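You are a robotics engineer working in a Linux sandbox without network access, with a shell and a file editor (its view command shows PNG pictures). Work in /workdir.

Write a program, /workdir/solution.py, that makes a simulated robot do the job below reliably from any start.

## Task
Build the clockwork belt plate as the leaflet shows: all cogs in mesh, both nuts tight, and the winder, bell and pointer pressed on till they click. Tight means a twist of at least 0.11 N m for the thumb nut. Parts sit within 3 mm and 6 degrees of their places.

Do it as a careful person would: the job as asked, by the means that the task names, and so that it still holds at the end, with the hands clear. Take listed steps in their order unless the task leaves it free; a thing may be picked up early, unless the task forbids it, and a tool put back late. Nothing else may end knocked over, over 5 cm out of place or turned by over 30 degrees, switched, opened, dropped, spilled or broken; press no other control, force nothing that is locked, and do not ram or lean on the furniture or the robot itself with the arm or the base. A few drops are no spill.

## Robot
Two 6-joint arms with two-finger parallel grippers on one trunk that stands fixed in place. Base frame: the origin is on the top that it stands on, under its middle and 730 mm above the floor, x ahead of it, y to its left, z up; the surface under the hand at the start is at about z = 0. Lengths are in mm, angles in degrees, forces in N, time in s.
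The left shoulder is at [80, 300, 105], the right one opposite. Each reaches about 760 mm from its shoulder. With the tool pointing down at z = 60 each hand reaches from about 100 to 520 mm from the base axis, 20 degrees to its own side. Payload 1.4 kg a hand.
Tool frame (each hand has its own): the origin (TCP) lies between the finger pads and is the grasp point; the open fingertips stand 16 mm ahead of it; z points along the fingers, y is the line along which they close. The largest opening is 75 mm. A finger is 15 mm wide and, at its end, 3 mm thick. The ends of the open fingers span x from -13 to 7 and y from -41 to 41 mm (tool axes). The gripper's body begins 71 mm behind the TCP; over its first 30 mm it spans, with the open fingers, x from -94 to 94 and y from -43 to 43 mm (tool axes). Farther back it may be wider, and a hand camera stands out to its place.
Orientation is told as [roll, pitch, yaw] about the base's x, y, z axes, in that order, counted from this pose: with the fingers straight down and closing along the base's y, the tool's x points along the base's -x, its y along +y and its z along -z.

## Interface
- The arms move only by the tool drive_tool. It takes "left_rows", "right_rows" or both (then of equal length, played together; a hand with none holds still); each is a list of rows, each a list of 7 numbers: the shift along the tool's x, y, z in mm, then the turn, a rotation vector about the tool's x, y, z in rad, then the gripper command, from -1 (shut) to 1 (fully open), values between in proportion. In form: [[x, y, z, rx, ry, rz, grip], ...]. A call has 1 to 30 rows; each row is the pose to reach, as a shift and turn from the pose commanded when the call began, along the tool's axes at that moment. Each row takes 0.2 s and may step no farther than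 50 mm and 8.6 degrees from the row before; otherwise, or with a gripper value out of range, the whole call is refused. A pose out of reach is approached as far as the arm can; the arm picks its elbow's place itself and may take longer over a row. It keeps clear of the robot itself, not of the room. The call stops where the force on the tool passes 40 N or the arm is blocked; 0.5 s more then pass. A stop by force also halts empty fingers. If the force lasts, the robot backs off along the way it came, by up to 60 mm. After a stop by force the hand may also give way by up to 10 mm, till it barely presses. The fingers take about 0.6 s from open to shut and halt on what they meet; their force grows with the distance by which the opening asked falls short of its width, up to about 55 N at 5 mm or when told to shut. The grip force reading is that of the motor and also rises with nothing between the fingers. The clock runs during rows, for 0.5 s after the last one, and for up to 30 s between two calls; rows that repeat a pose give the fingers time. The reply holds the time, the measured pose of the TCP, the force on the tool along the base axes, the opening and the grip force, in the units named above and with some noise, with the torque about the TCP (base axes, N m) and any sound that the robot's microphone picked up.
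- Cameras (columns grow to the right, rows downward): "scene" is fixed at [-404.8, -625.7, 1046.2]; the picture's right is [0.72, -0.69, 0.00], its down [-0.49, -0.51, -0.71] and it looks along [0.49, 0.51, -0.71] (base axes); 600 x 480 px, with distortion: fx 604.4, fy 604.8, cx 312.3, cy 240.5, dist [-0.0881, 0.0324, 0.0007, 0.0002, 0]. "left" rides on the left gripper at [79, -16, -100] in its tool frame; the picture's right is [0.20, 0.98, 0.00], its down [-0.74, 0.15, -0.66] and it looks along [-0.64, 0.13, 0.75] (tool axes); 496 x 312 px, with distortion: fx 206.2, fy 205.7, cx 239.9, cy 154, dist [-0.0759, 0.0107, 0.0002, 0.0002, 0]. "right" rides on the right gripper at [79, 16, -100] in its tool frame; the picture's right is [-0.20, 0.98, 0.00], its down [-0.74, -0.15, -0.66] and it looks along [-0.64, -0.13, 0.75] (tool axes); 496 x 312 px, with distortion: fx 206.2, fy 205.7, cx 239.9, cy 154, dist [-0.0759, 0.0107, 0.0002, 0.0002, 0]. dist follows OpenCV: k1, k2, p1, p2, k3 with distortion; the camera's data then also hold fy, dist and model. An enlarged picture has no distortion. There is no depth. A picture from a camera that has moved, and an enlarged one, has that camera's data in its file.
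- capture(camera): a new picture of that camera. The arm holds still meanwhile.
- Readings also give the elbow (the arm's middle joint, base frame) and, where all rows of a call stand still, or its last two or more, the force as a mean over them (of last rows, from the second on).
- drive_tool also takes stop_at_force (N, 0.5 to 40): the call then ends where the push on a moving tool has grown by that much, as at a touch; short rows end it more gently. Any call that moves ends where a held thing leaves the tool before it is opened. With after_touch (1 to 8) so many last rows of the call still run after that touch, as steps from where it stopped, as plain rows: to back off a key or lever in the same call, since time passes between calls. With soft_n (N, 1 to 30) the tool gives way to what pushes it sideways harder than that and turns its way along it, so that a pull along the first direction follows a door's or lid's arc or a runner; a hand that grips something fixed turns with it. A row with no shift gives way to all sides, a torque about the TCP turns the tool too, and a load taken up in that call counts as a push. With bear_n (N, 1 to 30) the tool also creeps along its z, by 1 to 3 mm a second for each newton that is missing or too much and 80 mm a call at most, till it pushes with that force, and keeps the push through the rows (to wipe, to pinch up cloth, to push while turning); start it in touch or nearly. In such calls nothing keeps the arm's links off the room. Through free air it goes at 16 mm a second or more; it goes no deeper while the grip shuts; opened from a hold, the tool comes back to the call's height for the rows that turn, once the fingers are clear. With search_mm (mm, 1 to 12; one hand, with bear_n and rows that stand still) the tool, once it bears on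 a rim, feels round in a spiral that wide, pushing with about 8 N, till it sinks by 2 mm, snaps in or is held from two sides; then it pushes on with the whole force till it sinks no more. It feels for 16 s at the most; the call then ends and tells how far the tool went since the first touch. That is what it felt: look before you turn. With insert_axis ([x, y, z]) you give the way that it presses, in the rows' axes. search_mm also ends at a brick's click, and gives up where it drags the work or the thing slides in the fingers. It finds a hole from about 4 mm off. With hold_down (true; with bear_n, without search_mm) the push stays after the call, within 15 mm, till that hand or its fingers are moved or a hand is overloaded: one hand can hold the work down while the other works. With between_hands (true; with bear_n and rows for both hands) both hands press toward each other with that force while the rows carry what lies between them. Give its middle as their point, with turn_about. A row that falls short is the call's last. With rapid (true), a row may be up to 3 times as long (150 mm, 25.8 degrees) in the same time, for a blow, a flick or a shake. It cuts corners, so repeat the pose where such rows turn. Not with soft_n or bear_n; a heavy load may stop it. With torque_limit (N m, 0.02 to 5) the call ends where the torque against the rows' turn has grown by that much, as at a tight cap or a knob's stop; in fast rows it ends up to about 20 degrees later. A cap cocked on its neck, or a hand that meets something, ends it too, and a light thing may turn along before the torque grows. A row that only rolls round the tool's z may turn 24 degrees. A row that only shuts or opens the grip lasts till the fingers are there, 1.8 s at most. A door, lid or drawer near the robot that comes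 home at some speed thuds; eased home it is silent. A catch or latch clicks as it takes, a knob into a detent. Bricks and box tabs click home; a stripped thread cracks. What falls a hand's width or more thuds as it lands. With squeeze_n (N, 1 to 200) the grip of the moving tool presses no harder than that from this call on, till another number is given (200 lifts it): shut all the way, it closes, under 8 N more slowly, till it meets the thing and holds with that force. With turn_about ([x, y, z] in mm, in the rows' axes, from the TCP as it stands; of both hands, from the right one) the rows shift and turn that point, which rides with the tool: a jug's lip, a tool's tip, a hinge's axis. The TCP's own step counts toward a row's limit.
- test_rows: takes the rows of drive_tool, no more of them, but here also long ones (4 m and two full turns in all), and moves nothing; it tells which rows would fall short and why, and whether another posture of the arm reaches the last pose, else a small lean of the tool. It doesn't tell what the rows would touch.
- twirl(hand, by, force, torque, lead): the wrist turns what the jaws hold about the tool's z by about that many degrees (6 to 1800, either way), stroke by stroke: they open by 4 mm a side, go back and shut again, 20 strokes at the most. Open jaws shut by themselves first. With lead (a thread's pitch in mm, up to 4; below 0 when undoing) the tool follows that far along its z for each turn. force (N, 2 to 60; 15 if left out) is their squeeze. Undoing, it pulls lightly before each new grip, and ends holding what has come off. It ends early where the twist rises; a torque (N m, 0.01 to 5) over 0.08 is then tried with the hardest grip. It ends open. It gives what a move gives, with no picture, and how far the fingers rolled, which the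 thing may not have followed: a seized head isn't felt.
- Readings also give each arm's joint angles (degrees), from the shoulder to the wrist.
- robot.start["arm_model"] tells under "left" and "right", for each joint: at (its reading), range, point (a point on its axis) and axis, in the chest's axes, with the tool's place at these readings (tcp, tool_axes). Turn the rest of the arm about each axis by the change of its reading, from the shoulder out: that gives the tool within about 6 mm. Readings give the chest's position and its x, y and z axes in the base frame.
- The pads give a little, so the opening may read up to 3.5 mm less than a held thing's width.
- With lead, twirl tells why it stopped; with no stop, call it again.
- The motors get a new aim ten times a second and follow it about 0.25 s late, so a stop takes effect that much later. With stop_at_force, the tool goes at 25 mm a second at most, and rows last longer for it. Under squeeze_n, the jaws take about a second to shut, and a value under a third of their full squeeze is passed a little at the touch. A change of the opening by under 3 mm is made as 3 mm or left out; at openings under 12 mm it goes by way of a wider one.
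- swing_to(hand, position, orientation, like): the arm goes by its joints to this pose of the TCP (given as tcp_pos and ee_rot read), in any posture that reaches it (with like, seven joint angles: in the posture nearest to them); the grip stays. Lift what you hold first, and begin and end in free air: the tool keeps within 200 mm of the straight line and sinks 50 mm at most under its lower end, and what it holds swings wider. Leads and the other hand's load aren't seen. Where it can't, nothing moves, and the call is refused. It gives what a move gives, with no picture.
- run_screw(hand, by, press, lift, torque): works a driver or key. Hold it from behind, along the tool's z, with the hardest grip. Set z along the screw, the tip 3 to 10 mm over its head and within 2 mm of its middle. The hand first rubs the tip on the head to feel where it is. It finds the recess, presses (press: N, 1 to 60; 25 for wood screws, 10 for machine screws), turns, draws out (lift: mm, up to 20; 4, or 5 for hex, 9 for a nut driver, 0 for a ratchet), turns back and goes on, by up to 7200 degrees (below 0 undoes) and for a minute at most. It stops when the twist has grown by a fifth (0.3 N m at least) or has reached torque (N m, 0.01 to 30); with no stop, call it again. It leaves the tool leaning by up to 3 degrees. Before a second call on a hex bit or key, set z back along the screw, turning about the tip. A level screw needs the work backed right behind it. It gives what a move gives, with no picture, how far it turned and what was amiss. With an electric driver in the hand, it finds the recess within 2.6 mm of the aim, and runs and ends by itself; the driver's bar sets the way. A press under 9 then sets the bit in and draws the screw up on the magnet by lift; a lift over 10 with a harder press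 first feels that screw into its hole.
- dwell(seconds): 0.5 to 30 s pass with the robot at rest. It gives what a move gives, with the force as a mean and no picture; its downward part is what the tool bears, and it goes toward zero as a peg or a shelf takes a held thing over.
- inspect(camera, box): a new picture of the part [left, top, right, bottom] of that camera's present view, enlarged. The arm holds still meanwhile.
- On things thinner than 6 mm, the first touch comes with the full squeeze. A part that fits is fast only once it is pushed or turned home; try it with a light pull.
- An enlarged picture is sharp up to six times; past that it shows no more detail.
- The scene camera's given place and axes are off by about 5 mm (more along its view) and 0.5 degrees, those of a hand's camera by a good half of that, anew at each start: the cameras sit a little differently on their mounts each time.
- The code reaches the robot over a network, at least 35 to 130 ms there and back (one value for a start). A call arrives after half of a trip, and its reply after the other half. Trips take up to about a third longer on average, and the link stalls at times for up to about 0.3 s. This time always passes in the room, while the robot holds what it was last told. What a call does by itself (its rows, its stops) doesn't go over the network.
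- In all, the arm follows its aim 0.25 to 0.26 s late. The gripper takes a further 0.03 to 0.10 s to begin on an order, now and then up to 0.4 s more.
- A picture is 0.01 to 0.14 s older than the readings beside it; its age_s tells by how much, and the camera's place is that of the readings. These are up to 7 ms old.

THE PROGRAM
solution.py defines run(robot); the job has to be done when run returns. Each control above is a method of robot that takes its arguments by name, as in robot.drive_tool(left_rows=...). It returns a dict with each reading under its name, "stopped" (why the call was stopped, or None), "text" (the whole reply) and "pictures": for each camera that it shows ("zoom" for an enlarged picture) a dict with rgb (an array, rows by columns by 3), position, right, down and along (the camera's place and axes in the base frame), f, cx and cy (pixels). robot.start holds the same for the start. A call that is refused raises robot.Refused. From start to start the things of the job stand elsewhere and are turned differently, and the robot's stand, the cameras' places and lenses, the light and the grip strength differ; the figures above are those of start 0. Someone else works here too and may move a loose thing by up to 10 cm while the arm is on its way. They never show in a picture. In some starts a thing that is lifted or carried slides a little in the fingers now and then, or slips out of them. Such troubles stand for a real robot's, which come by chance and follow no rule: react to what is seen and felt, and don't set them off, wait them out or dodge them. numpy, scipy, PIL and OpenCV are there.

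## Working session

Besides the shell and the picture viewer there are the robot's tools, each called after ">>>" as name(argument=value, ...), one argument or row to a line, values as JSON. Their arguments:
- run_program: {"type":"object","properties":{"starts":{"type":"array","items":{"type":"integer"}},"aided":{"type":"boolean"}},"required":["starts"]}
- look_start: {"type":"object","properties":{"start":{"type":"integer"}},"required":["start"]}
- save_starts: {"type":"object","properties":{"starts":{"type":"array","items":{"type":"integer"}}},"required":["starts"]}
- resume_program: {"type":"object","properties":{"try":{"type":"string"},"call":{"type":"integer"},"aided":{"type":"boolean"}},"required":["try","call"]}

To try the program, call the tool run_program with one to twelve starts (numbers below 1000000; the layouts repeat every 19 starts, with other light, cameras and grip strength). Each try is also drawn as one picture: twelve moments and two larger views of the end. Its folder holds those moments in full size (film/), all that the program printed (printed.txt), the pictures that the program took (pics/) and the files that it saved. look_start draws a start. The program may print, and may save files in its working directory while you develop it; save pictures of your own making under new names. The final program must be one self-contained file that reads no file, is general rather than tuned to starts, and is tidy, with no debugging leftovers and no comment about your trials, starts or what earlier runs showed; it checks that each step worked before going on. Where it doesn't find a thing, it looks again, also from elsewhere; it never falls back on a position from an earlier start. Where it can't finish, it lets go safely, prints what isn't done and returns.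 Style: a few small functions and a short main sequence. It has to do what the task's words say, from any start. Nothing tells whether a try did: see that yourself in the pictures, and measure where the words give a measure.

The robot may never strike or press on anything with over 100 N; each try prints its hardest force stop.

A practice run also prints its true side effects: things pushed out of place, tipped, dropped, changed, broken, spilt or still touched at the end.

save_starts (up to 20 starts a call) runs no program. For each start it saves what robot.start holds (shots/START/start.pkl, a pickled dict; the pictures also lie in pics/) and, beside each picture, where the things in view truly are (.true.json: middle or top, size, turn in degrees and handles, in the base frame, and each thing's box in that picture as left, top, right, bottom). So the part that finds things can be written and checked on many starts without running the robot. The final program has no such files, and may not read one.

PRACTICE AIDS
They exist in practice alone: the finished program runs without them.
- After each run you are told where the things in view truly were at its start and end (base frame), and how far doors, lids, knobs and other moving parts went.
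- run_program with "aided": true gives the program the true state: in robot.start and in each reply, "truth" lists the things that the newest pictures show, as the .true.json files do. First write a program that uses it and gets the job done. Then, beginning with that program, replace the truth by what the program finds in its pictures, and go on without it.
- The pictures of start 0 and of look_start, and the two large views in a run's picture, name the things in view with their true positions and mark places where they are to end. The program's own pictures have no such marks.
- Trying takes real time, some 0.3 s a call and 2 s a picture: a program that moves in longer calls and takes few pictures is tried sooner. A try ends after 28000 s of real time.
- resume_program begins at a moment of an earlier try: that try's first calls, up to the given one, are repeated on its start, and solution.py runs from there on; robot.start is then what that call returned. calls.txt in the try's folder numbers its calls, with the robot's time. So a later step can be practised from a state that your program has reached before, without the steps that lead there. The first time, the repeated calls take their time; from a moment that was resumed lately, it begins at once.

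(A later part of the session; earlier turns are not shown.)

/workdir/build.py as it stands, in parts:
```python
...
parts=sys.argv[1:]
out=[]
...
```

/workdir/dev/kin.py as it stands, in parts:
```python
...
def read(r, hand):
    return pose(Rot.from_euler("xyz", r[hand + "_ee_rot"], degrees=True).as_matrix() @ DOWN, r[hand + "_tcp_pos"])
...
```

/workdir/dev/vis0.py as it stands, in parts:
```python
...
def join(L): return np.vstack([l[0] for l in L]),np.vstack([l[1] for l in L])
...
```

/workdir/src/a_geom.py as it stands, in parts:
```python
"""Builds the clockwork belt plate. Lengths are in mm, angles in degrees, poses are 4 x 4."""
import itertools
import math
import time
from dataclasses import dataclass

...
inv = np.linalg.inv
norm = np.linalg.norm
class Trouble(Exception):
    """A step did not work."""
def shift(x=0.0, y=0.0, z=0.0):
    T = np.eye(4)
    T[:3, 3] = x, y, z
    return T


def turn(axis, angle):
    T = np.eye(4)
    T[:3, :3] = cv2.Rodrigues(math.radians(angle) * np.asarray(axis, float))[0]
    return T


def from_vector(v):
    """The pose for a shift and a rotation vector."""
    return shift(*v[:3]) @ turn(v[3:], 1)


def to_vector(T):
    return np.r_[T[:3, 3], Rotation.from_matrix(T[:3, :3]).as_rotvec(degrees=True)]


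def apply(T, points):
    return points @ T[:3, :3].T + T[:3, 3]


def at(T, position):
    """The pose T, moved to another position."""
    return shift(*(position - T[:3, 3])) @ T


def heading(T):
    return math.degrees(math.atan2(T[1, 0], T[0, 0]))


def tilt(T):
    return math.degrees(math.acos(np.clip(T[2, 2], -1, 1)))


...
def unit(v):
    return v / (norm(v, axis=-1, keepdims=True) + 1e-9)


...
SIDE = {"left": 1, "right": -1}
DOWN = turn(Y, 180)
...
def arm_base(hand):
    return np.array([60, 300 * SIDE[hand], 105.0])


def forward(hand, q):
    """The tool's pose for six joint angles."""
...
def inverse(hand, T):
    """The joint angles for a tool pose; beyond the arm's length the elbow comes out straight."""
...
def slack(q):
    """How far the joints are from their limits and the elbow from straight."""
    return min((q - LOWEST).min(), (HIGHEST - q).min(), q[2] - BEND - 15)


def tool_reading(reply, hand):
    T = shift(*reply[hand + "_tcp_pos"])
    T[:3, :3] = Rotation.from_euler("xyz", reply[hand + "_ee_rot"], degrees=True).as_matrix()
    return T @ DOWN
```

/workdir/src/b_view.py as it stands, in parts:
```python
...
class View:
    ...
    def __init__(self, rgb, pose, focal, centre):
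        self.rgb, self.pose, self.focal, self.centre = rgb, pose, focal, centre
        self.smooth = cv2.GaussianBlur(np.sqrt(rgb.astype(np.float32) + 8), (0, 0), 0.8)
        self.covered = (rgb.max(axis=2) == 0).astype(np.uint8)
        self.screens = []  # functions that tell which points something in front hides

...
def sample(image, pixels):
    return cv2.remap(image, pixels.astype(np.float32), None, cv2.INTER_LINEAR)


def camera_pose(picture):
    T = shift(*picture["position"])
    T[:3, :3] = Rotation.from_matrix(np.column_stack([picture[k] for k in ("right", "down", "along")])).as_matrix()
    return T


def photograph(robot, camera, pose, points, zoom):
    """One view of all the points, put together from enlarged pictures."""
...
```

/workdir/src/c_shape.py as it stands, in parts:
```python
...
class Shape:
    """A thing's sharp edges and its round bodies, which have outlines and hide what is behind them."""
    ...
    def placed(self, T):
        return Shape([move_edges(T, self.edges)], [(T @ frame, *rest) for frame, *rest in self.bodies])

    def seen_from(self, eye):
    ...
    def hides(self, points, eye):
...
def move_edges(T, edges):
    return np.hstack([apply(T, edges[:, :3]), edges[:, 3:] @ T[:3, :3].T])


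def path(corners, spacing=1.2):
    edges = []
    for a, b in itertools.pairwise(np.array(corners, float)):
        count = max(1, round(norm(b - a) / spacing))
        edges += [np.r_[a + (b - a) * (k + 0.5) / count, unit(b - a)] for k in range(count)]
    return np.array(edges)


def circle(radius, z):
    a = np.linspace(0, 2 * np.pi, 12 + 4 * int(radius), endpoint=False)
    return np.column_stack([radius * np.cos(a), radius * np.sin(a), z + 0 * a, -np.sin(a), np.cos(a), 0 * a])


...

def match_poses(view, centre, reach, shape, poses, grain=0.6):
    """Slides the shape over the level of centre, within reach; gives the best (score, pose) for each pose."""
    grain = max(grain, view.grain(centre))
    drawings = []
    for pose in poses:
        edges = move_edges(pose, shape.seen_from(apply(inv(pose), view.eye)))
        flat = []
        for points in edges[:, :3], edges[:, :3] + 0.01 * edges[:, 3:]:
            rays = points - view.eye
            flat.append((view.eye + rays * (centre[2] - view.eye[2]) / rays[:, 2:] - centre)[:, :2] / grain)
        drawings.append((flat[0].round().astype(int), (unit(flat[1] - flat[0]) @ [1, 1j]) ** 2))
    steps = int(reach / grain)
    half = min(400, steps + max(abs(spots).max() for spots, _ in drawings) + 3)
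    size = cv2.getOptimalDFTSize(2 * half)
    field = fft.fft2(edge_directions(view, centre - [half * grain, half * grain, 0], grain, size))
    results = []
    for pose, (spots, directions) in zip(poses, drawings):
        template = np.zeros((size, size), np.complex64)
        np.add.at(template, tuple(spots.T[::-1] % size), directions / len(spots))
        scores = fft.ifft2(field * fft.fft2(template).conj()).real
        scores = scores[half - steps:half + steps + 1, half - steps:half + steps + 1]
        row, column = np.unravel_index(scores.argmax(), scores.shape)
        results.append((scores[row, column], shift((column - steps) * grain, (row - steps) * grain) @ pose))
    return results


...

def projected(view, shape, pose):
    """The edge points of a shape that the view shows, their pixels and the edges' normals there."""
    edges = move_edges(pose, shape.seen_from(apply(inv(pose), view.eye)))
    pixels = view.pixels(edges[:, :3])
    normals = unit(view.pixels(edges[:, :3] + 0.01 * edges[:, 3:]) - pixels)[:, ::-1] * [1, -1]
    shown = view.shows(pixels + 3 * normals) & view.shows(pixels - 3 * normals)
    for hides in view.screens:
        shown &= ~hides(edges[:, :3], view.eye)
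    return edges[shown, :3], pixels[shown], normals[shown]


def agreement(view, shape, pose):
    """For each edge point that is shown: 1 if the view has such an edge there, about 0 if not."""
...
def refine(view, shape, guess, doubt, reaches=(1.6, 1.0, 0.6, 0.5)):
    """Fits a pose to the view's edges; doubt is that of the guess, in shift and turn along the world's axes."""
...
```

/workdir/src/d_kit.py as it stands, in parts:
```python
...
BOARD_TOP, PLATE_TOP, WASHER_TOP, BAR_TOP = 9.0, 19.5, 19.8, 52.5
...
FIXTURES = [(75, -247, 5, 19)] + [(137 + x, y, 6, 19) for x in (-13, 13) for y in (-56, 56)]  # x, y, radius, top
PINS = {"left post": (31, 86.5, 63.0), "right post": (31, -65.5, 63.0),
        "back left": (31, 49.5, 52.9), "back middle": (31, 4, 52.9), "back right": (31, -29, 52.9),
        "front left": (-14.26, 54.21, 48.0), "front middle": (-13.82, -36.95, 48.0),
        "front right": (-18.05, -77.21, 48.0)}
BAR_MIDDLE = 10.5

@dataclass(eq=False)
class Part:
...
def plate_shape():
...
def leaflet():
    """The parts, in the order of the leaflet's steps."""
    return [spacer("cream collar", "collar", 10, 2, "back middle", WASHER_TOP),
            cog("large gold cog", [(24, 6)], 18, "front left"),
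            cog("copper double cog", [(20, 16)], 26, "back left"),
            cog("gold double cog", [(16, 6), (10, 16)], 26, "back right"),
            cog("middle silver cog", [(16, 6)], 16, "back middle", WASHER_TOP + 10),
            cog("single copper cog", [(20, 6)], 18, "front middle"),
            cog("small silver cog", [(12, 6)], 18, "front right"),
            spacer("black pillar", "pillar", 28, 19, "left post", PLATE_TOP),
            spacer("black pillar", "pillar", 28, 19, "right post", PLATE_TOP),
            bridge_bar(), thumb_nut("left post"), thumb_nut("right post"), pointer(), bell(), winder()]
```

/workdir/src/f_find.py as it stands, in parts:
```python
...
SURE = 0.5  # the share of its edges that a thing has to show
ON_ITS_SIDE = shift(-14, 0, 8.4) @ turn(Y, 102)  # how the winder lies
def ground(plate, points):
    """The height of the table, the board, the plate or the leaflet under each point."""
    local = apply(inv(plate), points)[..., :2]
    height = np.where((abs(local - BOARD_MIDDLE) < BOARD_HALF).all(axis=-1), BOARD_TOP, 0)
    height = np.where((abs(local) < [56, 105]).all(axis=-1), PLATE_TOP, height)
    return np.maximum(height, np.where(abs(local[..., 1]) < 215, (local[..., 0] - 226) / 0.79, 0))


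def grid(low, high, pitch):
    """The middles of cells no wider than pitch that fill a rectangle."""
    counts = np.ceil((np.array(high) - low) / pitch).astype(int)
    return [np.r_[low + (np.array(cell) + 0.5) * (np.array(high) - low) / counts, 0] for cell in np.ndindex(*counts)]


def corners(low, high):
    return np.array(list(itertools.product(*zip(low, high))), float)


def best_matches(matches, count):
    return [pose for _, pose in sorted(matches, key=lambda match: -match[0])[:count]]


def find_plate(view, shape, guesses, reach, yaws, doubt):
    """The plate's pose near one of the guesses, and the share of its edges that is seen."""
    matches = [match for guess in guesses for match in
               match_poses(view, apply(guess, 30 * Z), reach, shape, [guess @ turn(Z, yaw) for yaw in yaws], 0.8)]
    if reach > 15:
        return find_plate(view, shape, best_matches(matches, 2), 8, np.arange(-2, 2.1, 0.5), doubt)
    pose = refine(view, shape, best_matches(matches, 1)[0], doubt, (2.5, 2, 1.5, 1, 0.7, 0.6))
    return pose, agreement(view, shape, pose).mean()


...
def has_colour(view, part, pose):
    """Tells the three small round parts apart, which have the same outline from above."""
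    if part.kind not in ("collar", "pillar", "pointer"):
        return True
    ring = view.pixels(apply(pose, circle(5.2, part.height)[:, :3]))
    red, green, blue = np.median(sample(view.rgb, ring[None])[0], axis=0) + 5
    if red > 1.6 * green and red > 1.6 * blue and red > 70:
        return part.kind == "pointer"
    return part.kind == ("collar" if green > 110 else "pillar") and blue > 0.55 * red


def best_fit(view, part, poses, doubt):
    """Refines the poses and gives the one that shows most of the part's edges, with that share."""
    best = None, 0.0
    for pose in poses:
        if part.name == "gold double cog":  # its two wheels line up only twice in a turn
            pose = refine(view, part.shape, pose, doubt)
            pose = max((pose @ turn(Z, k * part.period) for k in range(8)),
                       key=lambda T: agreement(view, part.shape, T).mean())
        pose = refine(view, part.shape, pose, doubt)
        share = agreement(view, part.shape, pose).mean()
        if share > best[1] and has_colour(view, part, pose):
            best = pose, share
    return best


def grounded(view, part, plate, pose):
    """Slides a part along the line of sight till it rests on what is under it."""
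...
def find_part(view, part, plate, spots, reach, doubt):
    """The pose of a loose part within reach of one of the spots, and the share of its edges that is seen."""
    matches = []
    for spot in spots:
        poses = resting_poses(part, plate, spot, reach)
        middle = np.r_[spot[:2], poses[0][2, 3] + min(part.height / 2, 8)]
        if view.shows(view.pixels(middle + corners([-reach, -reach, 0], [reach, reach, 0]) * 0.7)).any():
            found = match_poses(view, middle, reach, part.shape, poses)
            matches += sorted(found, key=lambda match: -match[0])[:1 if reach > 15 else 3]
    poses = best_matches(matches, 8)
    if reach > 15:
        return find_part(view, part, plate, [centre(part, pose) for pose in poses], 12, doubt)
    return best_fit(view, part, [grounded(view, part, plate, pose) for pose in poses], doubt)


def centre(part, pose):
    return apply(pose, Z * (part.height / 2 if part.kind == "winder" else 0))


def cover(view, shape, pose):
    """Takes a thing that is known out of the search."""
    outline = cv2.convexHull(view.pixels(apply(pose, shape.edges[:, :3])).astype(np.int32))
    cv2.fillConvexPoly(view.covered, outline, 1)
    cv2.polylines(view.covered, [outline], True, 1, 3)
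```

View /workdir/view/a.png

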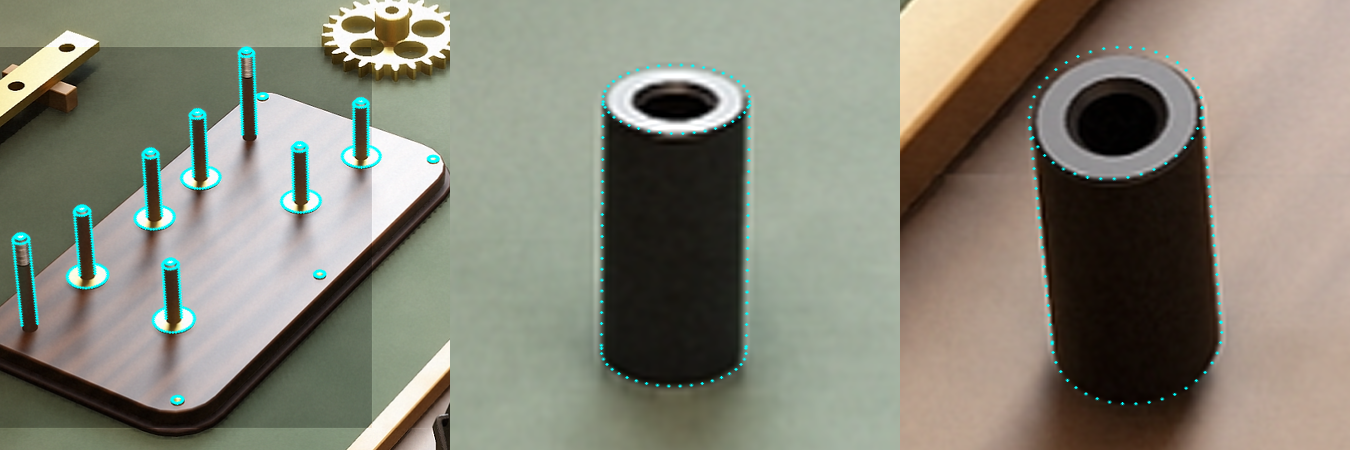

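```bash
cd /workdir && python3 - <<'E'
s=open('src/c_shape.py').read()
a=s.index('def match_poses'); b=s.index('def projected')
s=s[:a]+'''def match_poses(view, plane, reach, shape, poses, grain=0.6):
    """Slides the shape along a plane's x and y, within reach; gives the best (score, pose) for each pose."""
    grain = max(grain, view.grain(plane[:3, 3]))
    eye, drawings = apply(inv(plane), view.eye), []
    for pose in poses:
        edges = move_edges(inv(plane) @ pose, shape.seen_from(apply(inv(pose), view.eye)))
        start, end = ((eye + (points - eye) * eye[2] / (eye[2] - points[:, 2:]))[:, :2] / grain
                      for points in (edges[:, :3], edges[:, :3] + 0.01 * edges[:, 3:]))
        drawings.append((start.round().astype(int), (unit(end - start) @ [1, 1j]) ** 2))
    steps = int(reach / grain)
    half = min(400, steps + max(abs(spots).max() for spots, _ in drawings) + 3)
    size = cv2.getOptimalDFTSize(2 * half)
    field = fft.fft2(edge_directions(view, plane @ shift(-half * grain, -half * grain), grain, size))
    results = []
    for pose, (spots, directions) in zip(poses, drawings):
        template = np.zeros((size, size), np.complex64)
        np.add.at(template, tuple(spots.T[::-1] % size), directions / len(spots))
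        scores = fft.ifft2(field * fft.fft2(template).conj()).real
        scores = scores[half - steps:half + steps + 1, half - steps:half + steps + 1]
        cell = np.array(np.unravel_index(scores.argmax(), scores.shape))[::-1]
        results.append((scores.max(), shift(*plane[:3, :2] @ (cell - steps) * grain) @ pose))
    return results


def facing(view, point):
    """The plane through a point that is square to the line of sight."""
    up = unit(view.eye - point)
    side = unit(np.cross(view.pose[:3, 1], up))
    plane = shift(*point)
    plane[:3, :3] = np.column_stack([side, np.cross(up, side), up])
    return plane


def edge_directions(view, plane, grain, size):
    """The view, laid flat on a plane, as complex numbers that hold twice the angle of its edges."""
    cells = np.dstack([*np.mgrid[:2 * size, :2 * size][::-1] - 0.5, np.zeros((2 * size, 2 * size))])
    pixels = view.pixels(apply(plane, cells * grain / 2))
    image = cv2.resize(sample(view.smooth, pixels), (size, size), interpolation=cv2.INTER_AREA)
    shown = cv2.erode(sample(1 - view.covered, pixels[::2, ::2]), np.ones((5, 5)))
    slope = (cv2.Sobel(image, -1, 0, 1) - 1j * cv2.Sobel(image, -1, 1, 0)) / 8
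    field = shown * (slope ** 2).sum(axis=2) / ((abs(slope) ** 2).sum(axis=2) + 0.25 ** 2)
    return cv2.GaussianBlur(np.dstack([field.real, field.imag]), (0, 0), 1.0) @ np.array([1, 1j], np.complex64)


'''+s[b:]
s=s.replace("shown &= ~hides(edges[:, :3], view.eye)","shown &= ~hides(apply(inv(view.pose), edges[:, :3]))")
open('src/c_shape.py','w').write(s)
s=open('src/b_view.py').read()
s=s.replace("# functions that tell which points something in front hides","# each tells which points, given in the camera's frame, it hides")
open('src/b_view.py','w').write(s)
s=open('src/f_find.py').read()
s=s.replace('''    matches = [match for guess in guesses for match in
               match_poses(view, apply(guess, 30 * Z), reach, shape, [guess @ turn(Z, yaw) for yaw in yaws], 0.8)]
''','''    matches = []
    for guess in guesses:
        plane = guess @ shift(z=30) if reach > 15 else facing(view, apply(guess, 30 * Z))
        matches += match_poses(view, plane, reach, shape, [guess @ turn(Z, yaw) for yaw in yaws], 0.7)
''').replace("match_poses(view, middle, reach","match_poses(view, shift(*middle), reach")
a=s.index('    ring = view.pixels'); b=s.index('def best_fit')
s=s[:a]+'''    axis = np.linspace(0.1, 1, 6) * part.height
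    points = np.vstack([circle(5.2, z)[:, :3] for z in axis])
    red, green, blue = np.median(sample(view.rgb, view.pixels(apply(pose, points))[None])[0], axis=0) + 5
    if red > 1.7 * green and red > 1.7 * blue and red > 60:
        return part.kind == "pointer"
    return part.kind == ("collar" if green > 75 else "pillar")


'''+s[b:]
s+='''

def find_held(view, part, expected, doubt=(3, 3, 3, 4, 4, 15), pitch_axis=None):
    """The pose of a part that is close to where it is expected, and the share of its edges that is seen."""
    yaws = np.arange(-2, 2) * part.yaw_step if part.period else [0]
    poses = [expected @ turn(Z, yaw) for yaw in yaws]
    if pitch_axis is not None:
        poses = [at(turn(pitch_axis, pitch) @ pose, pose[:3, 3]) for pose in poses for pitch in (-9, 0, 9)]
    plane = facing(view, apply(expected, part.height / 2 * Z))
    return best_fit(view, part, best_matches(match_poses(view, plane, 8, part.shape, poses, 0.4), 3), doubt)
'''
open('src/f_find.py','w').write(s)
E
cat > src/e_arm.py <<'E'
# ---------------------------------------------------------------- arms

FRICTION = np.array([0.5, 0.85, 0.8, 0.62, 0.75, 0.7])  # how far each joint trails its aim, at first guess
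NOT_WORTH_IT = np.array([0.08, 0.1, 0.1, 0.15, 0.2, 0.3])  # no joint turns back for less
RUN_UP = np.array([0.7, 0, 0, 0, 1.5, 1.2])  # keeps the joints sliding that a descent leaves at rest
CRUISE = 115.0
FINGERTIP = np.array([7.0, 0, 16])
# A finger, from its root to its tip: the tool's z, the x of its back and its thickness.
FINGER = np.array([(-70, -94, 32), (-55, -94, 30), (-40, -62, 22), (-22, -43, 12), (-11.2, -32, 7.6), (16, -5, 2.8)])


def finger_at(z):
    return np.interp(z, FINGER[:, 0], FINGER[:, 1]), np.interp(z, FINGER[:, 0], FINGER[:, 2])


def finger_outline(opening):
    edges = np.vstack([path([(7, 2.97, 15), (7, 7.64, -11.2), (7, 12, -22)]),
                       path([(7, 0.9, 15.7), (7, 1.5, 16), (7, 2.1, 16), (7, 2.7, 15.6)], 0.15)])
    edges[:, 1] += opening / 2
    return Shape([edges, edges * [1, -1, 1, 1, -1, 1]])


def behind_fingers(points, mount, opening):
    """Which points, given in the camera's frame, the gripper hides."""
    along = np.geomspace(0.01, 0.8, 40)[:, None, None]
    x, y, z = apply(mount, points * (1 - along * 130 / np.maximum(norm(points, axis=1, keepdims=True), 130))).T
    far = apply(mount, unit(points) * np.linspace(60, 150, 40)[:, None, None]).T
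    nearer = np.linspace(60, 150, 40) < norm(points, axis=1, keepdims=True)
    x, y, z = (np.hstack([a, np.where(nearer, b, 99)]) for a, b in zip((x, y, z), far))
    back, thickness = finger_at(z)
    side = abs(y) - opening / 2
    return ((x < 7.4) & (x > back) & (z < 16.4) & (((side > -0.4) & (side < thickness + 0.4)) | (z < -58))).any(axis=1)


class Arm:
    """One arm. Its poses are true ones: the readings, corrected by what its camera has seen."""

    def __init__(self, robot, hand):
        self.robot, self.hand, self.opening = robot, hand, 75.0
        self.note(robot.start)
        self.rest, self.trail = np.r_[-135, self.q[1:]], np.array([-FRICTION, FRICTION])
        self.lens = inv(tool_reading(robot.start, hand)) @ camera_pose(robot.start["pictures"][hand])
        self.plate_sightings, self.finger_sightings, self.heard = [], [], []
        self.set_errors(np.zeros(15))
        self.sync()

    def note(self, reply):
        self.reply, self.q = reply, inverse(self.hand, tool_reading(reply, self.hand))
        return reply

    def set_errors(self, errors):
        self.errors, self.offsets = errors, errors[:6]
        self.stand = shift(*errors[6:8]) @ turn(Z, errors[8])
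        self.mount = self.lens @ from_vector(errors[9:])

    def pose_at(self, q):
        return self.stand @ forward(self.hand, q + self.offsets)

    def joints_for(self, pose):
        return inverse(self.hand, inv(self.stand) @ pose) - self.offsets

    @property
    def pose(self):
        return self.pose_at(self.q)

    @property
    def width(self):
        return self.reply[self.hand + "_grip_width"]

    def fit_errors(self):
        """Finds the joints' and the camera's errors from where the plate and the fingers were seen."""
        def misfit(errors):
            self.set_errors(errors)
            gaps = [to_vector(inv(self.pose_at(q)) @ camera @ inv(self.mount)) / [0.7, 0.7, 0.7, 0.25, 0.25, 0.3]
                    for q, camera in self.plate_sightings]
            gaps += [(apply(self.mount, tip) - FINGERTIP) / 0.4 for tip in self.finger_sightings]
            return np.concatenate([*gaps, errors / [2, 2, 2, 2, 2, 2, 10, 10, 0.7, 3, 3, 3, 0.3, 0.3, 0.3]])
        self.set_errors(least_squares(misfit, self.errors, loss="soft_l1").x)

    def sync(self):
        """Makes the present pose the commanded one, as after a call that moved it by its own rule."""
        T = forward(self.hand, self.q)
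        angles = Rotation.from_matrix((T @ DOWN)[:3, :3]).as_euler("xyz", degrees=True)
        self.aim = self.goal = self.q
        self.note(self.robot.swing_to(hand=self.hand, position=T[:3, 3].tolist(), orientation=angles.tolist()))

    def rows(self, aims):
        start = inv(forward(self.hand, self.aim))
        steps = [to_vector(start @ forward(self.hand, aim)) for aim in aims]
        return {self.hand + "_rows": [np.r_[step[:3], np.radians(step[3:]), self.opening / 37.5 - 1].tolist()
                                      for step in steps]}

    def send(self, aims, **options):
        """Drives through these joint aims, a row each."""
        for first in range(0, len(aims), 30):
            self.note(self.robot.drive_tool(**self.rows(aims[first:first + 30]), **options))
            self.aim = aims[first:first + 30][-1]
            if self.reply["stopped"] or "out of reach" in self.reply["text"]:
                reason = self.reply["stopped"] or "out of reach"
                self.sync()
                raise Trouble(f"the {self.hand} arm stopped: {reason}")

    def move(self, route, speed=35.0, rest=1, free=True):
        """Takes the joints through a route, aiming ahead by their friction; speed is in mm a row."""
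        aims, run = [self.aim], np.zeros(6)
        for goal in route:
            lead, run = aims[-1] - self.goal, goal - self.goal
            moving = (run * lead > 0) | (abs(run) > NOT_WORTH_IT)
            turning = moving & ((run * lead <= 0) | (abs(lead) < FRICTION / 4))
            lead = np.where(turning, np.where(run > 0, self.trail[1], self.trail[0]), lead)
            start, self.goal = self.goal + lead, np.where(moving, goal, self.goal)
            aims += [start] * int(turning.any())
            aims += list(np.linspace(start, self.goal + lead, 1 + row_count(self.hand, start, self.goal + lead, speed))[1:])
        self.send(aims[1:] + aims[-1:] * rest)
        if free:
            for side, sliding in enumerate((run < -0.5, run > 0.5)):
                self.trail[side] += 0.3 * sliding * np.clip(self.aim - self.q - self.trail[side], -0.5, 0.5)

    def slide(self, pose, speed=5.0, rest=1):
        """Goes straight to a pose close by."""
        start = self.pose_at(self.goal)
        step = to_vector(inv(start) @ pose)
        count = 1 + int(norm(step) / 12)
        self.move([self.joints_for(start @ from_vector(step * (k + 1) / count)) for k in range(count)], speed, rest, False)

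    def lift(self, height, speed=12.0):
        self.slide(shift(z=height) @ self.pose_at(self.goal), speed, rest=0)

    def approach(self, goal, rise=14.0, points=(FINGERTIP,), tolerance=1.0, tries=4):
        """Comes down to a pose with a run-up, again and again till these points of the tool are in place."""
        q = self.joints_for(goal)
        start = self.joints_for(shift(z=rise) @ goal) - RUN_UP
        for _ in range(tries):
            self.move([start, q], speed=7)
            gaps = apply(self.pose, np.array(points)) - apply(goal, np.array(points))
            if norm(gaps * [1, 1, 0.4], axis=1).max() < tolerance:
                return

    def raised(self, pose, height=CRUISE):
        """The pose at that height at least, leaning outwards as far as the arm needs it to."""
        position = np.r_[pose[:2, 3], max(height, pose[2, 3])]
        hinge = np.cross(unit((position - arm_base(self.hand)) * [1, 1, 0]), Z)
        options = [self.joints_for(at(turn(hinge, lean) @ pose, position)) for lean in range(0, 61, 3)]
        return max(options, key=lambda q: min(slack(q), 3))

    def travel(self, q):
        """Goes up, across and down to these joint angles."""
        start, end = self.raised(self.pose_at(self.goal)), self.raised(self.pose_at(q))
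        across = [self.raised(self.pose_at(between), CRUISE - 3) for between in np.linspace(start, end, 4)[1:-1]]
        self.move([start, *across, end, q])

    def park(self):
        if abs(self.goal - self.rest).max() > 5:
            start = self.raised(self.pose_at(self.goal))
            self.move([start, np.r_[min(start[0], 20), self.rest[1:]], self.rest], speed=42, rest=0)

    def set_opening(self, opening, **options):
        self.opening = min(75.0, opening)
        self.send([self.aim] * 2, **options)

    def look(self, points, grain=0.25):
        """A view of the points by the hand's camera, with pixels about that wide."""
        time.sleep(0.2)
        camera = self.pose @ self.mount
        depth = apply(inv(camera), points)[:, 2].mean()
        zoom = np.clip(depth / grain / self.robot.start["pictures"][self.hand]["f"], 1, 6)
        view = photograph(self.robot, self.hand, camera, points, zoom)
        view.screens.append(functools.partial(behind_fingers, mount=self.mount, opening=self.width))
        return view


def row_count(hand, start, end, speed):
    poses = [forward(hand, q) for q in np.linspace(start, end, 5)]
    steps = np.array([to_vector(inv(a) @ b) for a, b in itertools.pairwise(poses)])
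    return max(1, math.ceil(4 * max(norm(steps[:, :3], axis=1).max() / speed, norm(steps[:, 3:], axis=1).max() / 7.5)))
E
sed -i 's/^import itertools$/import functools\nimport itertools/' src/a_geom.py
cat > src/g_bench.py <<'E'
# ---------------------------------------------------------------- the bench

ROBOT_COLUMNS = [(0, 0, 55, 900), (60, 300, 50, 170), (60, -300, 50, 170)]  # x, y, radius, top
SEARCH_AREA = np.array([-290, -400]), np.array([235, 400])  # round the plate


class Bench:
    """The arms, the plate and the parts, as far as they are known."""

    def __init__(self, robot):
        self.robot, self.parts, self.plate = robot, leaflet(), None
        self.arms = [Arm(robot, hand) for hand in SIDE]

    def landmarks(self):
        """The plate's shape with the parts that are on it; of a cog only the hub, as it may turn."""
        shape = plate_shape()
        for part in self.parts:
            if part.fitted:
                edges = part.shape.edges
                edges = edges[norm(edges[:, :2], axis=1) < 8.1] if part.kind == "cog" else edges
                shape += Shape([edges], solids(part)).placed(inv(self.plate) @ part.pose)
        return shape

    def columns(self, without):
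        """Upright cylinders (x, y, radius, top) round everything but one part."""
        rows = [(*apply(self.plate, np.array([x, y, 0]))[:2], radius, top) for x, y, radius, top in FIXTURES]
        bodies = plate_shape().placed(self.plate).bodies
        for part in self.parts:
            if part is not without and part.pose is not None:
                bodies += Shape([], solids(part)).placed(part.pose).bodies
        for frame, r0, r1, height, _ in bodies:
            middle, level, radius = apply(frame, height / 2 * Z), abs(frame[2, 2]), max(r0, r1)
            slant = math.sqrt(max(0, 1 - level ** 2))
            rows.append((*middle[:2], radius + slant * height / 2, middle[2] + level * height / 2 + slant * radius))
        return np.array(rows + ROBOT_COLUMNS)


def solids(part):
    """A part's bodies, those of a cog with their teeth."""
    teeth = 5.2 * (part.kind == "cog")
    return [(frame, r0 + teeth * (not smooth), r1 + teeth * (not smooth), height, smooth)
            for frame, r0, r1, height, smooth in part.shape.bodies]


def survey(bench):
    """Finds the plate and the loose parts with the scene camera, the arms swung aside."""
    for arm in bench.arms:
        arm.park()
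    camera = camera_pose(bench.robot.start["pictures"]["scene"])
    shape = bench.landmarks()
    if bench.plate is None:
        view = photograph(bench.robot, "scene", camera, corners([160, -440, 0], [460, 440, 60]), 3)
        guesses = [shift(*spot) for spot in grid([220, -330], [400, 330], 95)]
        seen, _ = find_plate(view, shape, guesses, 50, range(-12, 13, 2), [10, 10, 10, 0.5, 0.5, 3])
        bench.plate = shift(*seen[:2, 3]) @ turn(Z, heading(seen))
    area = apply(bench.plate, corners([*SEARCH_AREA[0], 0], [*SEARCH_AREA[1], 40]))
    view = photograph(bench.robot, "scene", camera, area, 5)
    seen, share = find_plate(view, shape, [bench.plate], 30, [-2, 0, 2], [10, 10, 10, 0.5, 0.5, 3])
    if share > SURE - 0.1:
        view.pose = bench.plate @ inv(seen) @ view.pose
    cover(view, shape, bench.plate)
    loose = [part for part in bench.parts if not part.fitted]
    for part in loose:
        part.pose = None
    search(bench, view, loose, [apply(bench.plate, spot) for spot in grid(*SEARCH_AREA, 90)], 48)


def search(bench, view, parts, spots, reach):
    """Looks for the parts in a view, those with most edges first, and notes where they are."""
    for part in sorted(parts, key=lambda part: -len(part.shape.edges)):
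        pose, share = find_part(view, part, bench.plate, spots, reach, [3, 3, 1, 3, 3, 10])
        twin = next((other for other in parts if other is not part and other.pose is None
                     and other.kind == "cog" == part.kind and other.radius == part.radius), None)
        if share > SURE and twin:
            twin_pose, twin_share = find_part(view, twin, bench.plate, [centre(part, pose)], 14, [3, 3, 1, 3, 3, 10])
            if twin_share > share:
                twin.pose = twin_pose
                cover(view, twin.shape, twin_pose)
                pose, share = find_part(view, part, bench.plate, spots, reach, [3, 3, 1, 3, 3, 10])
        if share > SURE and part.pose is None:
            part.pose = pose
            cover(view, part.shape, pose)


def sight_plate(bench, arm, reach=6, doubt=(3, 3, 3, 0.5, 0.5, 0.7), held=None):
    """The plate's pose as the arm's camera sees it, or None."""
    shape = bench.landmarks()
    view = arm.look(apply(bench.plate, shape.edges[:, :3]), 0.33)
    if held:
        load = Shape([], solids(held)).placed(inv(view.pose) @ held.pose)
        view.screens.append(lambda points: load.hides(points, np.zeros(3)))
    pose, share = find_plate(view, shape, [bench.plate], reach, range(-6, 7, 2) if reach > 15 else [0], doubt)
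    return pose if share > SURE - 0.1 else None


def sight_fingers(arm):
    shape = finger_outline(arm.width)
    view = arm.look(apply(arm.pose, shape.edges[:, :3]), 0.18)
    view.screens.clear()
    (_, pose), = match_poses(view, facing(view, apply(arm.pose, FINGERTIP)), 9, shape, [arm.pose], 0.4)
    pose = refine(view, shape, pose, [4, 4, 4, 0.2, 0.2, 0.2], (1.6, 1, 0.6, 0.4, 0.3))
    if agreement(view, shape, pose).mean() > SURE:
        arm.finger_sightings.append(apply(inv(view.pose) @ pose, FINGERTIP))


def calibrate(bench, arm):
    """Looks at the plate and at the fingers from several postures, to learn the arm's errors."""
    offset = (bench.plate[:3, 3] + [15, 0, 0] - arm_base(arm.hand)) * [1, 1, 0]
    bearing = math.degrees(math.atan2(offset[1], offset[0]))
    spot = shift(*arm_base(arm.hand)[:2], CRUISE - 10) @ turn(Z, bearing) @ shift(min(norm(offset), 430))
    arm.opening = 56.0
    for x, y, yaw, lean in (-30, 0, 0, 8), (0, -20, 50, 5), (0, 20, -50, 5), (10, 0, 15, 30), (-60, 0, -15, 0):
        q = arm.raised(spot @ shift(x, y) @ turn(Y, -lean) @ turn(Z, yaw) @ DOWN, 0)
        arm.move([q]) if arm.plate_sightings else arm.travel(q)
        seen = sight_plate(bench, arm, 20 if arm.plate_sightings else 50, [10, 10, 10, 4, 4, 4])
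        if seen is not None:
            arm.plate_sightings.append((arm.q, bench.plate @ inv(seen) @ arm.pose @ arm.mount))
        if len(arm.finger_sightings) < 3:
            sight_fingers(arm)
        arm.fit_errors()
    if len(arm.plate_sightings) < 3:
        raise Trouble(f"the {arm.hand} camera does not find the plate")


def take_over(bench, arm):
    """Clears the bench for this arm."""
    for other in bench.arms:
        if other is not arm:
            other.park()
    if not arm.plate_sightings:
        calibrate(bench, arm)
E
cat > src/h_plan.py <<'E'
# ---------------------------------------------------------------- planning

@functools.cache
def hand_points(opening):
    """Points on the fingers, the gripper's body and the camera, in the tool's frame."""
    points = []
    for z in 16, 12, 8, 4, 0, -5, -11, -16, -22, -30, -40, -55, -70:
        back, thickness = finger_at(z)
        points += [(x, side * (opening / 2 + y), z) for x in np.linspace(back, 7, 3 + int((7 - back) / (7 - z / 5)))
                   for y in (0, thickness) for side in (1, -1)]
    points += itertools.product((-94, -50, -10, 30), (-45, 0, 45), (-71, -110, -170))
    points += itertools.product((64, 94), (-30, 0, 30), (-86, -114))
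    return np.array(points, float)


def clearance(bench, columns, pose, opening):
    """The room that the hand has to spare at this pose, at most 6 mm; below 0 it may touch something."""
    local = hand_points(opening)
    points, lever = apply(pose, local), norm(local[:, [0, 2]] - [0, 16], axis=1)
    floor = points[:, 2] - 0.3 - 0.035 * lever
    if (floor < ground(bench.plate, points)).any():
        return -1.0
    near = columns[norm(columns[:, :2] - pose[:2, 3], axis=1) < 200 + columns[:, 2]]
    gaps = norm(points[:, None, :2] - near[:, :2], axis=2) - near[:, 2] - 1.5 - 0.03 * lever[:, None]
    return np.where(floor[:, None] > near[:, 3], 6, gaps).min(initial=6)


def effort(bench, arm, columns, pose, rise, opening):
    """How awkward it is to come down to this pose from that much higher; infinite if it can't be done."""
    q = arm.joints_for(pose)
    room = min(slack(q), slack(arm.joints_for(shift(z=rise) @ pose)))
    spare = clearance(bench, columns, pose, opening) if room > 3 else -1
    if spare < 0:
        return math.inf
    return 0.04 * abs(q[5]) + 0.05 * abs(q[4] - 90) + max(0, 8 - room) + 1.5 * (6 - spare)


def grasps(bench, part):
    """Ways to hold a part that lies loose, as (cost, the tool's pose)."""
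    yaws, leans, pad = range(0, 360, 15), (0, 8, 16, 24, 32, -8, -16), 0
    if part.kind == "winder":
        yaws, leans, pad = (0, 180), [s * lean for lean in (62, 66, 70, 90, 102) for s in (1, -1)], -4
    elif part.kind == "bar":
        yaws = 90, 270
    for yaw, lean in itertools.product(yaws, leans):
        pose = (part.pose @ shift(z=part.grip_height + 3.8) @ turn(Z, yaw) @ turn(Y, -lean) @ DOWN
                @ shift(-pad, 0, -11))
        tips = apply(pose, np.array([(-5, 0, 16), (7, 0, 16)]))
        if part.kind == "winder":
            rise = ground(bench.plate, tips).max() + 0.8 - tips[:, 2].min()
        else:
            rise = part.grip_height - apply(inv(part.pose), tips)[:, 2].min()
        if pose[2, 2] < -0.7:
            yield 0.2 * abs(lean) * (part.kind != "winder"), shift(z=rise) @ pose


def home(part, yaw):
    """A part's pose on the plate."""
    x, y, _ = PINS[part.pin]
    return shift(x, BAR_MIDDLE if part.kind == "bar" else y, part.seat) @ turn(Z, yaw)


def home_yaws(part):
    return {"bar": [0], "pointer": [-90], "winder": [0, 180]}.get(part.kind, range(0, 360, 15))


def drop(part):
    """How far a part goes down its pin."""
    return PINS[part.pin][2] - part.seat


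def cheapest(bench, arm, part, grip, targets, rise, columns):
    """Of the target poses for a part held like this, the easiest, with its effort."""
    costs = [effort(bench, arm, columns, target @ inv(grip), rise, part.width + 7) for target in targets]
    return min(costs), targets[int(np.argmin(costs))]


def plan(bench, arm, part, targets, rise, upright=False):
    """The easiest way for an arm to take a part to one of the targets: (cost, grasp, target)."""
    columns, best = bench.columns(part), (math.inf, None, None)
    options = [(cost + effort(bench, arm, columns, grasp, 22, part.width + 14), grasp)
               for cost, grasp in grasps(bench, part) if not upright or tilt(inv(part.pose) @ grasp) > 179]
    for cost, grasp in sorted(options, key=lambda option: option[0])[:40]:
        if cost < best[0]:
            more, target = cheapest(bench, arm, part, inv(grasp) @ part.pose, targets, rise, columns)
            if cost + more < best[0]:
                best = cost + more, grasp, target
    return best


def plan_fitting(bench, arm, part):
    targets = [bench.plate @ home(part, yaw) for yaw in home_yaws(part)]
    return plan(bench, arm, part, targets, drop(part) + 17, upright=part.kind == "nut")


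def plan_relay(bench, part):
    """An arm and a free spot on the board to which it can bring a part, so that one of the arms can fit it."""
    columns, posture = bench.columns(part), ON_ITS_SIDE if part.kind == "winder" else np.eye(4)
    spots = [apply(bench.plate, spot) + BOARD_TOP * Z for spot in grid([-85, -330], [130, 330], 30)]
    spots = [spot for spot in spots
             if (norm(columns[:, :2] - spot[:2], axis=1) - columns[:, 2]).min() > part.radius + 14
             and (ground(bench.plate, spot + circle(part.radius + 12, 0)[:, :3]) == BOARD_TOP).all()]
    yaws = range(0, 360, 15)
    best = math.inf, None, None
    for spot in sorted(spots, key=lambda spot: norm((spot - [270, 0, 0]) * [1, 0.5, 0]))[:30]:
        targets = [shift(*spot) @ turn(Z, yaw) @ posture for yaw in yaws]
        onward = [min(plan_fitting(bench, arm, replace(part, pose=target))[0] for arm in bench.arms)
                  for target in (targets if part.period == 360 else targets[:1])]
        if min(onward) < math.inf:
            good = [target for target, cost in zip(targets, itertools.cycle(onward)) if cost < min(onward) + 4]
            for arm in bench.arms:
                cost = plan(bench, arm, part, good, 22)[0] + min(onward)
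                best = min(best, (cost, arm, good), key=lambda option: option[0])
        if best[0] < 16:
            break
    if best[1] is None:
        raise Trouble(f"no way to bring the {part.name} within reach")
    return best[1:]
E
sed -i 's/^from dataclasses import dataclass$/from dataclasses import dataclass, replace/' src/a_geom.py
sed -i 's/^@dataclass(eq=False)$/@dataclass(eq=False)/' src/d_kit.py
cat > src/i_skill.py <<'E'
# ---------------------------------------------------------------- picking and putting

def outline_points(part, pose, margin=4.0):
    points = part.shape.edges[:, :3]
    return apply(pose, (points[::5, None] + corners([-margin] * 3, [margin] * 3) * 0.6).reshape(-1, 3))


def sight_loose(bench, arm, part):
    """Looks closely at a loose part and notes its pose; False if it isn't there."""
    view = arm.look(outline_points(part, part.pose, 20), 0.3)
    pose, share = find_part(view, part, bench.plate, [centre(part, part.pose)], 22, [3, 3, 2, 2, 2, 10])
    if share < SURE or abs(pose[2, 3] - grounded(view, part, bench.plate, pose)[2, 3]) > 6:
        return False
    if part.kind != "winder" and tilt(pose) < 5:
        pose = shift(*pose[:3, 3]) @ turn(Z, heading(pose))
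    part.pose = pose
    return True


def sight_held(arm, part, grip):
    """The part's pose in the tool's frame, seen anew."""
    expected = arm.pose @ grip
    view = arm.look(outline_points(part, expected), 0.3 if part.kind == "bar" else max(0.12, part.radius / 120))
    pose, share = find_held(view, part, expected, pitch_axis=arm.pose[:3, 1])
    if share < SURE:
        raise Trouble(f"the {part.name} is not seen in the hand")
    part.pose = pose
    return inv(arm.pose) @ pose


def pick(bench, arm, part, planner):
    """Takes a loose part the way the planner finds best; gives its pose in the tool's frame."""
    take_over(bench, arm)
    arm.opening = 75.0
    for _ in range(3):
        grasp = planner()[1]
        if grasp is None:
            raise Trouble(f"no way to take the {part.name}")
        hover = arm.raised(grasp, grasp[2, 3] + 35)
        if abs(hover - arm.q).max() < 8:
            break
        arm.travel(hover)
        if not sight_loose(bench, arm, part):
            part.pose = None
            raise Trouble(f"the {part.name} is not where it was")
    arm.opening = part.width + 14
    arm.approach(grasp, rise=20, tolerance=1.2, tries=3)
    grip = inv(arm.pose) @ part.pose
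    arm.set_opening(0)
    if abs(arm.width + 1.5 - part.width) > 3.5:
        raise Trouble(f"the fingers missed the {part.name}")
    arm.lift(20)
    grip[1, 3] = 0
    return sight_held(arm, part, grip)


def let_go(arm, part, height=25):
    arm.set_opening(part.width + 7)
    arm.lift(height)


def relay(bench, part):
    """Puts a part down where it is easier to take."""
    arm, targets = plan_relay(bench, part)
    grip = pick(bench, arm, part, lambda: plan(bench, arm, part, targets, 22))
    cost, target = cheapest(bench, arm, part, grip, targets, 22, bench.columns(part))
    goal = target @ inv(grip)
    arm.travel(arm.joints_for(shift(z=20) @ goal))
    arm.slide(shift(z=-2.5) @ goal)
    let_go(arm, part)
    part.pose = target


# ---------------------------------------------------------------- fitting

def meshing_yaw(bench, part, yaw):
    """The yaw close to this one at which a cog's teeth fall between those of the cogs on the plate."""
    wishes = []
    for teeth, other_name, other_teeth in MESHES.get(part.name, ()):
        other = next(p for p in bench.parts if p.name == other_name)
        local = inv(bench.plate) @ other.pose
        wishes.append((teeth, partner_yaw(local[:2, 3], heading(local), other_teeth, PINS[part.pin][:2], teeth)))
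    if part.name == "gold double cog":  # leaves room for the cog that goes between it and the copper one
        local, middle = inv(bench.plate) @ bench.parts[2].pose, PINS["back middle"][:2]
        between = partner_yaw(local[:2, 3], heading(local), 20, middle, 16)
        wishes.append((10, partner_yaw(middle, between, 16, PINS[part.pin][:2], 10)))
    if not wishes:
        return yaw
    teeth = wishes[0][0]
    return yaw + np.angle(sum(np.exp(1j * math.radians(teeth * (wish - yaw))) for _, wish in wishes), deg=True) / teeth


MESHES = {"copper double cog": [(12, "large gold cog", 24)],
          "middle silver cog": [(16, "copper double cog", 20), (16, "gold double cog", 10)],
          "single copper cog": [(20, "gold double cog", 16)],
          "small silver cog": [(12, "single copper cog", 20)]}


def partner_yaw(place, yaw, teeth, partner_place, partner_teeth):
    x, y = np.subtract(partner_place, place)
    bearing = math.degrees(math.atan2(y, x))
    return bearing + 180 + (teeth * (bearing - yaw) - 180) / partner_teeth


def sunk_to(arm, grip, pose):
    """How far the held part still is over this pose."""
    return (arm.pose @ grip)[2, 3] - pose[2, 3]


def thread_on(bench, arm, part, grip):
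    """Carries a held part over its pin and starts it on it; gives its home pose as the arm sees it, and the grip."""
    targets = [bench.plate @ home(part, yaw) for yaw in home_yaws(part)]
    cost, target = cheapest(bench, arm, part, grip, targets, drop(part) + 17, bench.columns(part))
    yaw = meshing_yaw(bench, part, heading(inv(bench.plate) @ target))
    goal = bench.plate @ home(part, yaw) @ inv(grip)
    arm.travel(arm.joints_for(shift(z=drop(part) + 17) @ goal))
    arm.approach(shift(z=drop(part) + 8) @ goal, 10, tries=1)
    for attempt in range(5):
        before, grip = grip, sight_held(arm, part, grip)
        plate = sight_plate(bench, arm, held=part)
        if plate is None:
            raise Trouble("the plate is not seen")
        yaw = meshing_yaw(bench, part, yaw + heading(inv(before) @ grip) * (part.kind == "cog"))
        target = plate @ home(part, yaw)
        holes = [apply(grip, y * Y) for y in ((-76, 76) if part.kind == "bar" else (0,))]
        arm.approach(shift(z=drop(part) + 3) @ target @ inv(grip), 12, holes, 0.6, 6)
        print("  aim", apply(arm.pose, np.array(holes)) - apply(target @ inv(grip), np.array(holes)) - drop(part) * Z)
        arm.slide(shift(z=drop(part) - 6) @ target @ inv(grip), speed=3)
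        print("  depth", drop(part) - sunk_to(arm, grip, target), (arm.pose @ grip - target)[:2, 3])
        if sunk_to(arm, grip, target) < drop(part) - (0.8 if part.kind in ("nut", "pointer", "bell", "winder") else 3):
            return target, grip
        arm.lift(13)
    raise Trouble(f"the {part.name} does not go on its pin")


def seat(arm, part, target, grip):
    """Lowers a part to its seat; a cog that lands on teeth is lifted and turned a little."""
    pitch = 360 / MESHES[part.name][0][0] if part.name in MESHES else 0
    for step in 0, 0.2, -0.2, 0.4, -0.4, 0.1, -0.1, 0.3, -0.3, 0.5:
        turned = target @ turn(Z, step * pitch)
        if step:
            arm.slide(shift(z=8.5) @ arm.pose_at(arm.goal) @ shift() if False else shift(z=8.5) @ last @ inv(grip), rest=0)
            arm.slide(shift(z=8.5) @ turned @ inv(grip), rest=0)
        arm.slide(shift(z=-1.5) @ turned @ inv(grip), speed=4)
        last = turned
        print("  seat", step, sunk_to(arm, grip, target), arm.reply[arm.hand + "_force"])
        if sunk_to(arm, grip, target) < 3 or not pitch:
            return turned
    raise Trouble(f"the {part.name} does not mesh")


def check_fitted(bench, arm, part, expected):
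    """Looks whether a part sits at its place, and notes its pose; gives its height over its seat."""
    part.pose, part.fitted = bench.plate @ home(part, heading(expected)), True
    view = arm.look(outline_points(part, expected, 8), 0.3 if part.kind == "bar" else 0.22)
    pose, share = find_held(view, part, expected, (1, 1, 3, 1, 1, 15))
    print("  check %.2f" % share, None if pose is None else to_vector(inv(expected) @ pose))
    if share > SURE:
        part.pose = bench.plate @ home(part, heading(inv(bench.plate) @ pose))


def fit(bench, part):
    plans = [(plan_fitting(bench, arm, part)[0], arm) for arm in bench.arms]
    print(part.name, part.pose[:3, 3], [round(p[0], 1) for p in plans])
    if min(p[0] for p in plans) > 25:
        relay(bench, part)
        plans = [(plan_fitting(bench, arm, part)[0], arm) for arm in bench.arms]
    arm = min(plans, key=lambda option: option[0] + 4 * (option[1].goal[0] < -130))[1]
    grip = pick(bench, arm, part, lambda: plan_fitting(bench, arm, part))
    target, grip = thread_on(bench, arm, part, grip)
    target = seat(arm, part, target, grip)
    let_go(arm, part, drop(part) + 10)
    check_fitted(bench, arm, part, target)
E
cat > dev/log.py <<'E'
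# ---- development logging
import pickle, os
np.set_printoptions(precision=2,suppress=True,linewidth=200)
_N=[0]; _T0=time.time()
def _shot(view,shape,pose,tag,size=420):
    u=projected(view,shape,pose)[1] if pose is not None else np.zeros((0,2))
    im=view.rgb[:,:,::-1].copy(); k=2 if im.shape[1]<700 else 1
    im=cv2.resize(im,None,fx=k,fy=k,interpolation=cv2.INTER_CUBIC)
    for p in (u+.5)*k-.5: cv2.circle(im,tuple(int(x) for x in np.round(p*16)),14,(255,255,0),-1,cv2.LINE_AA,4)
    _N[0]+=1; name=f'v{_N[0]:03d}_{tag}'.replace(' ','_'); cv2.imwrite(name+'.jpg',im); return name
def _keep(name,view,**k):
    pickle.dump(dict(png=cv2.imencode('.png',view.rgb)[1],pose=view.pose,focal=view.focal,centre=view.centre,
        screens=[getattr(s,'keywords',None) for s in view.screens],**k),open(name+'.pkl','wb'))
_fh=find_held
def find_held(view,part,expected,*a,**k):
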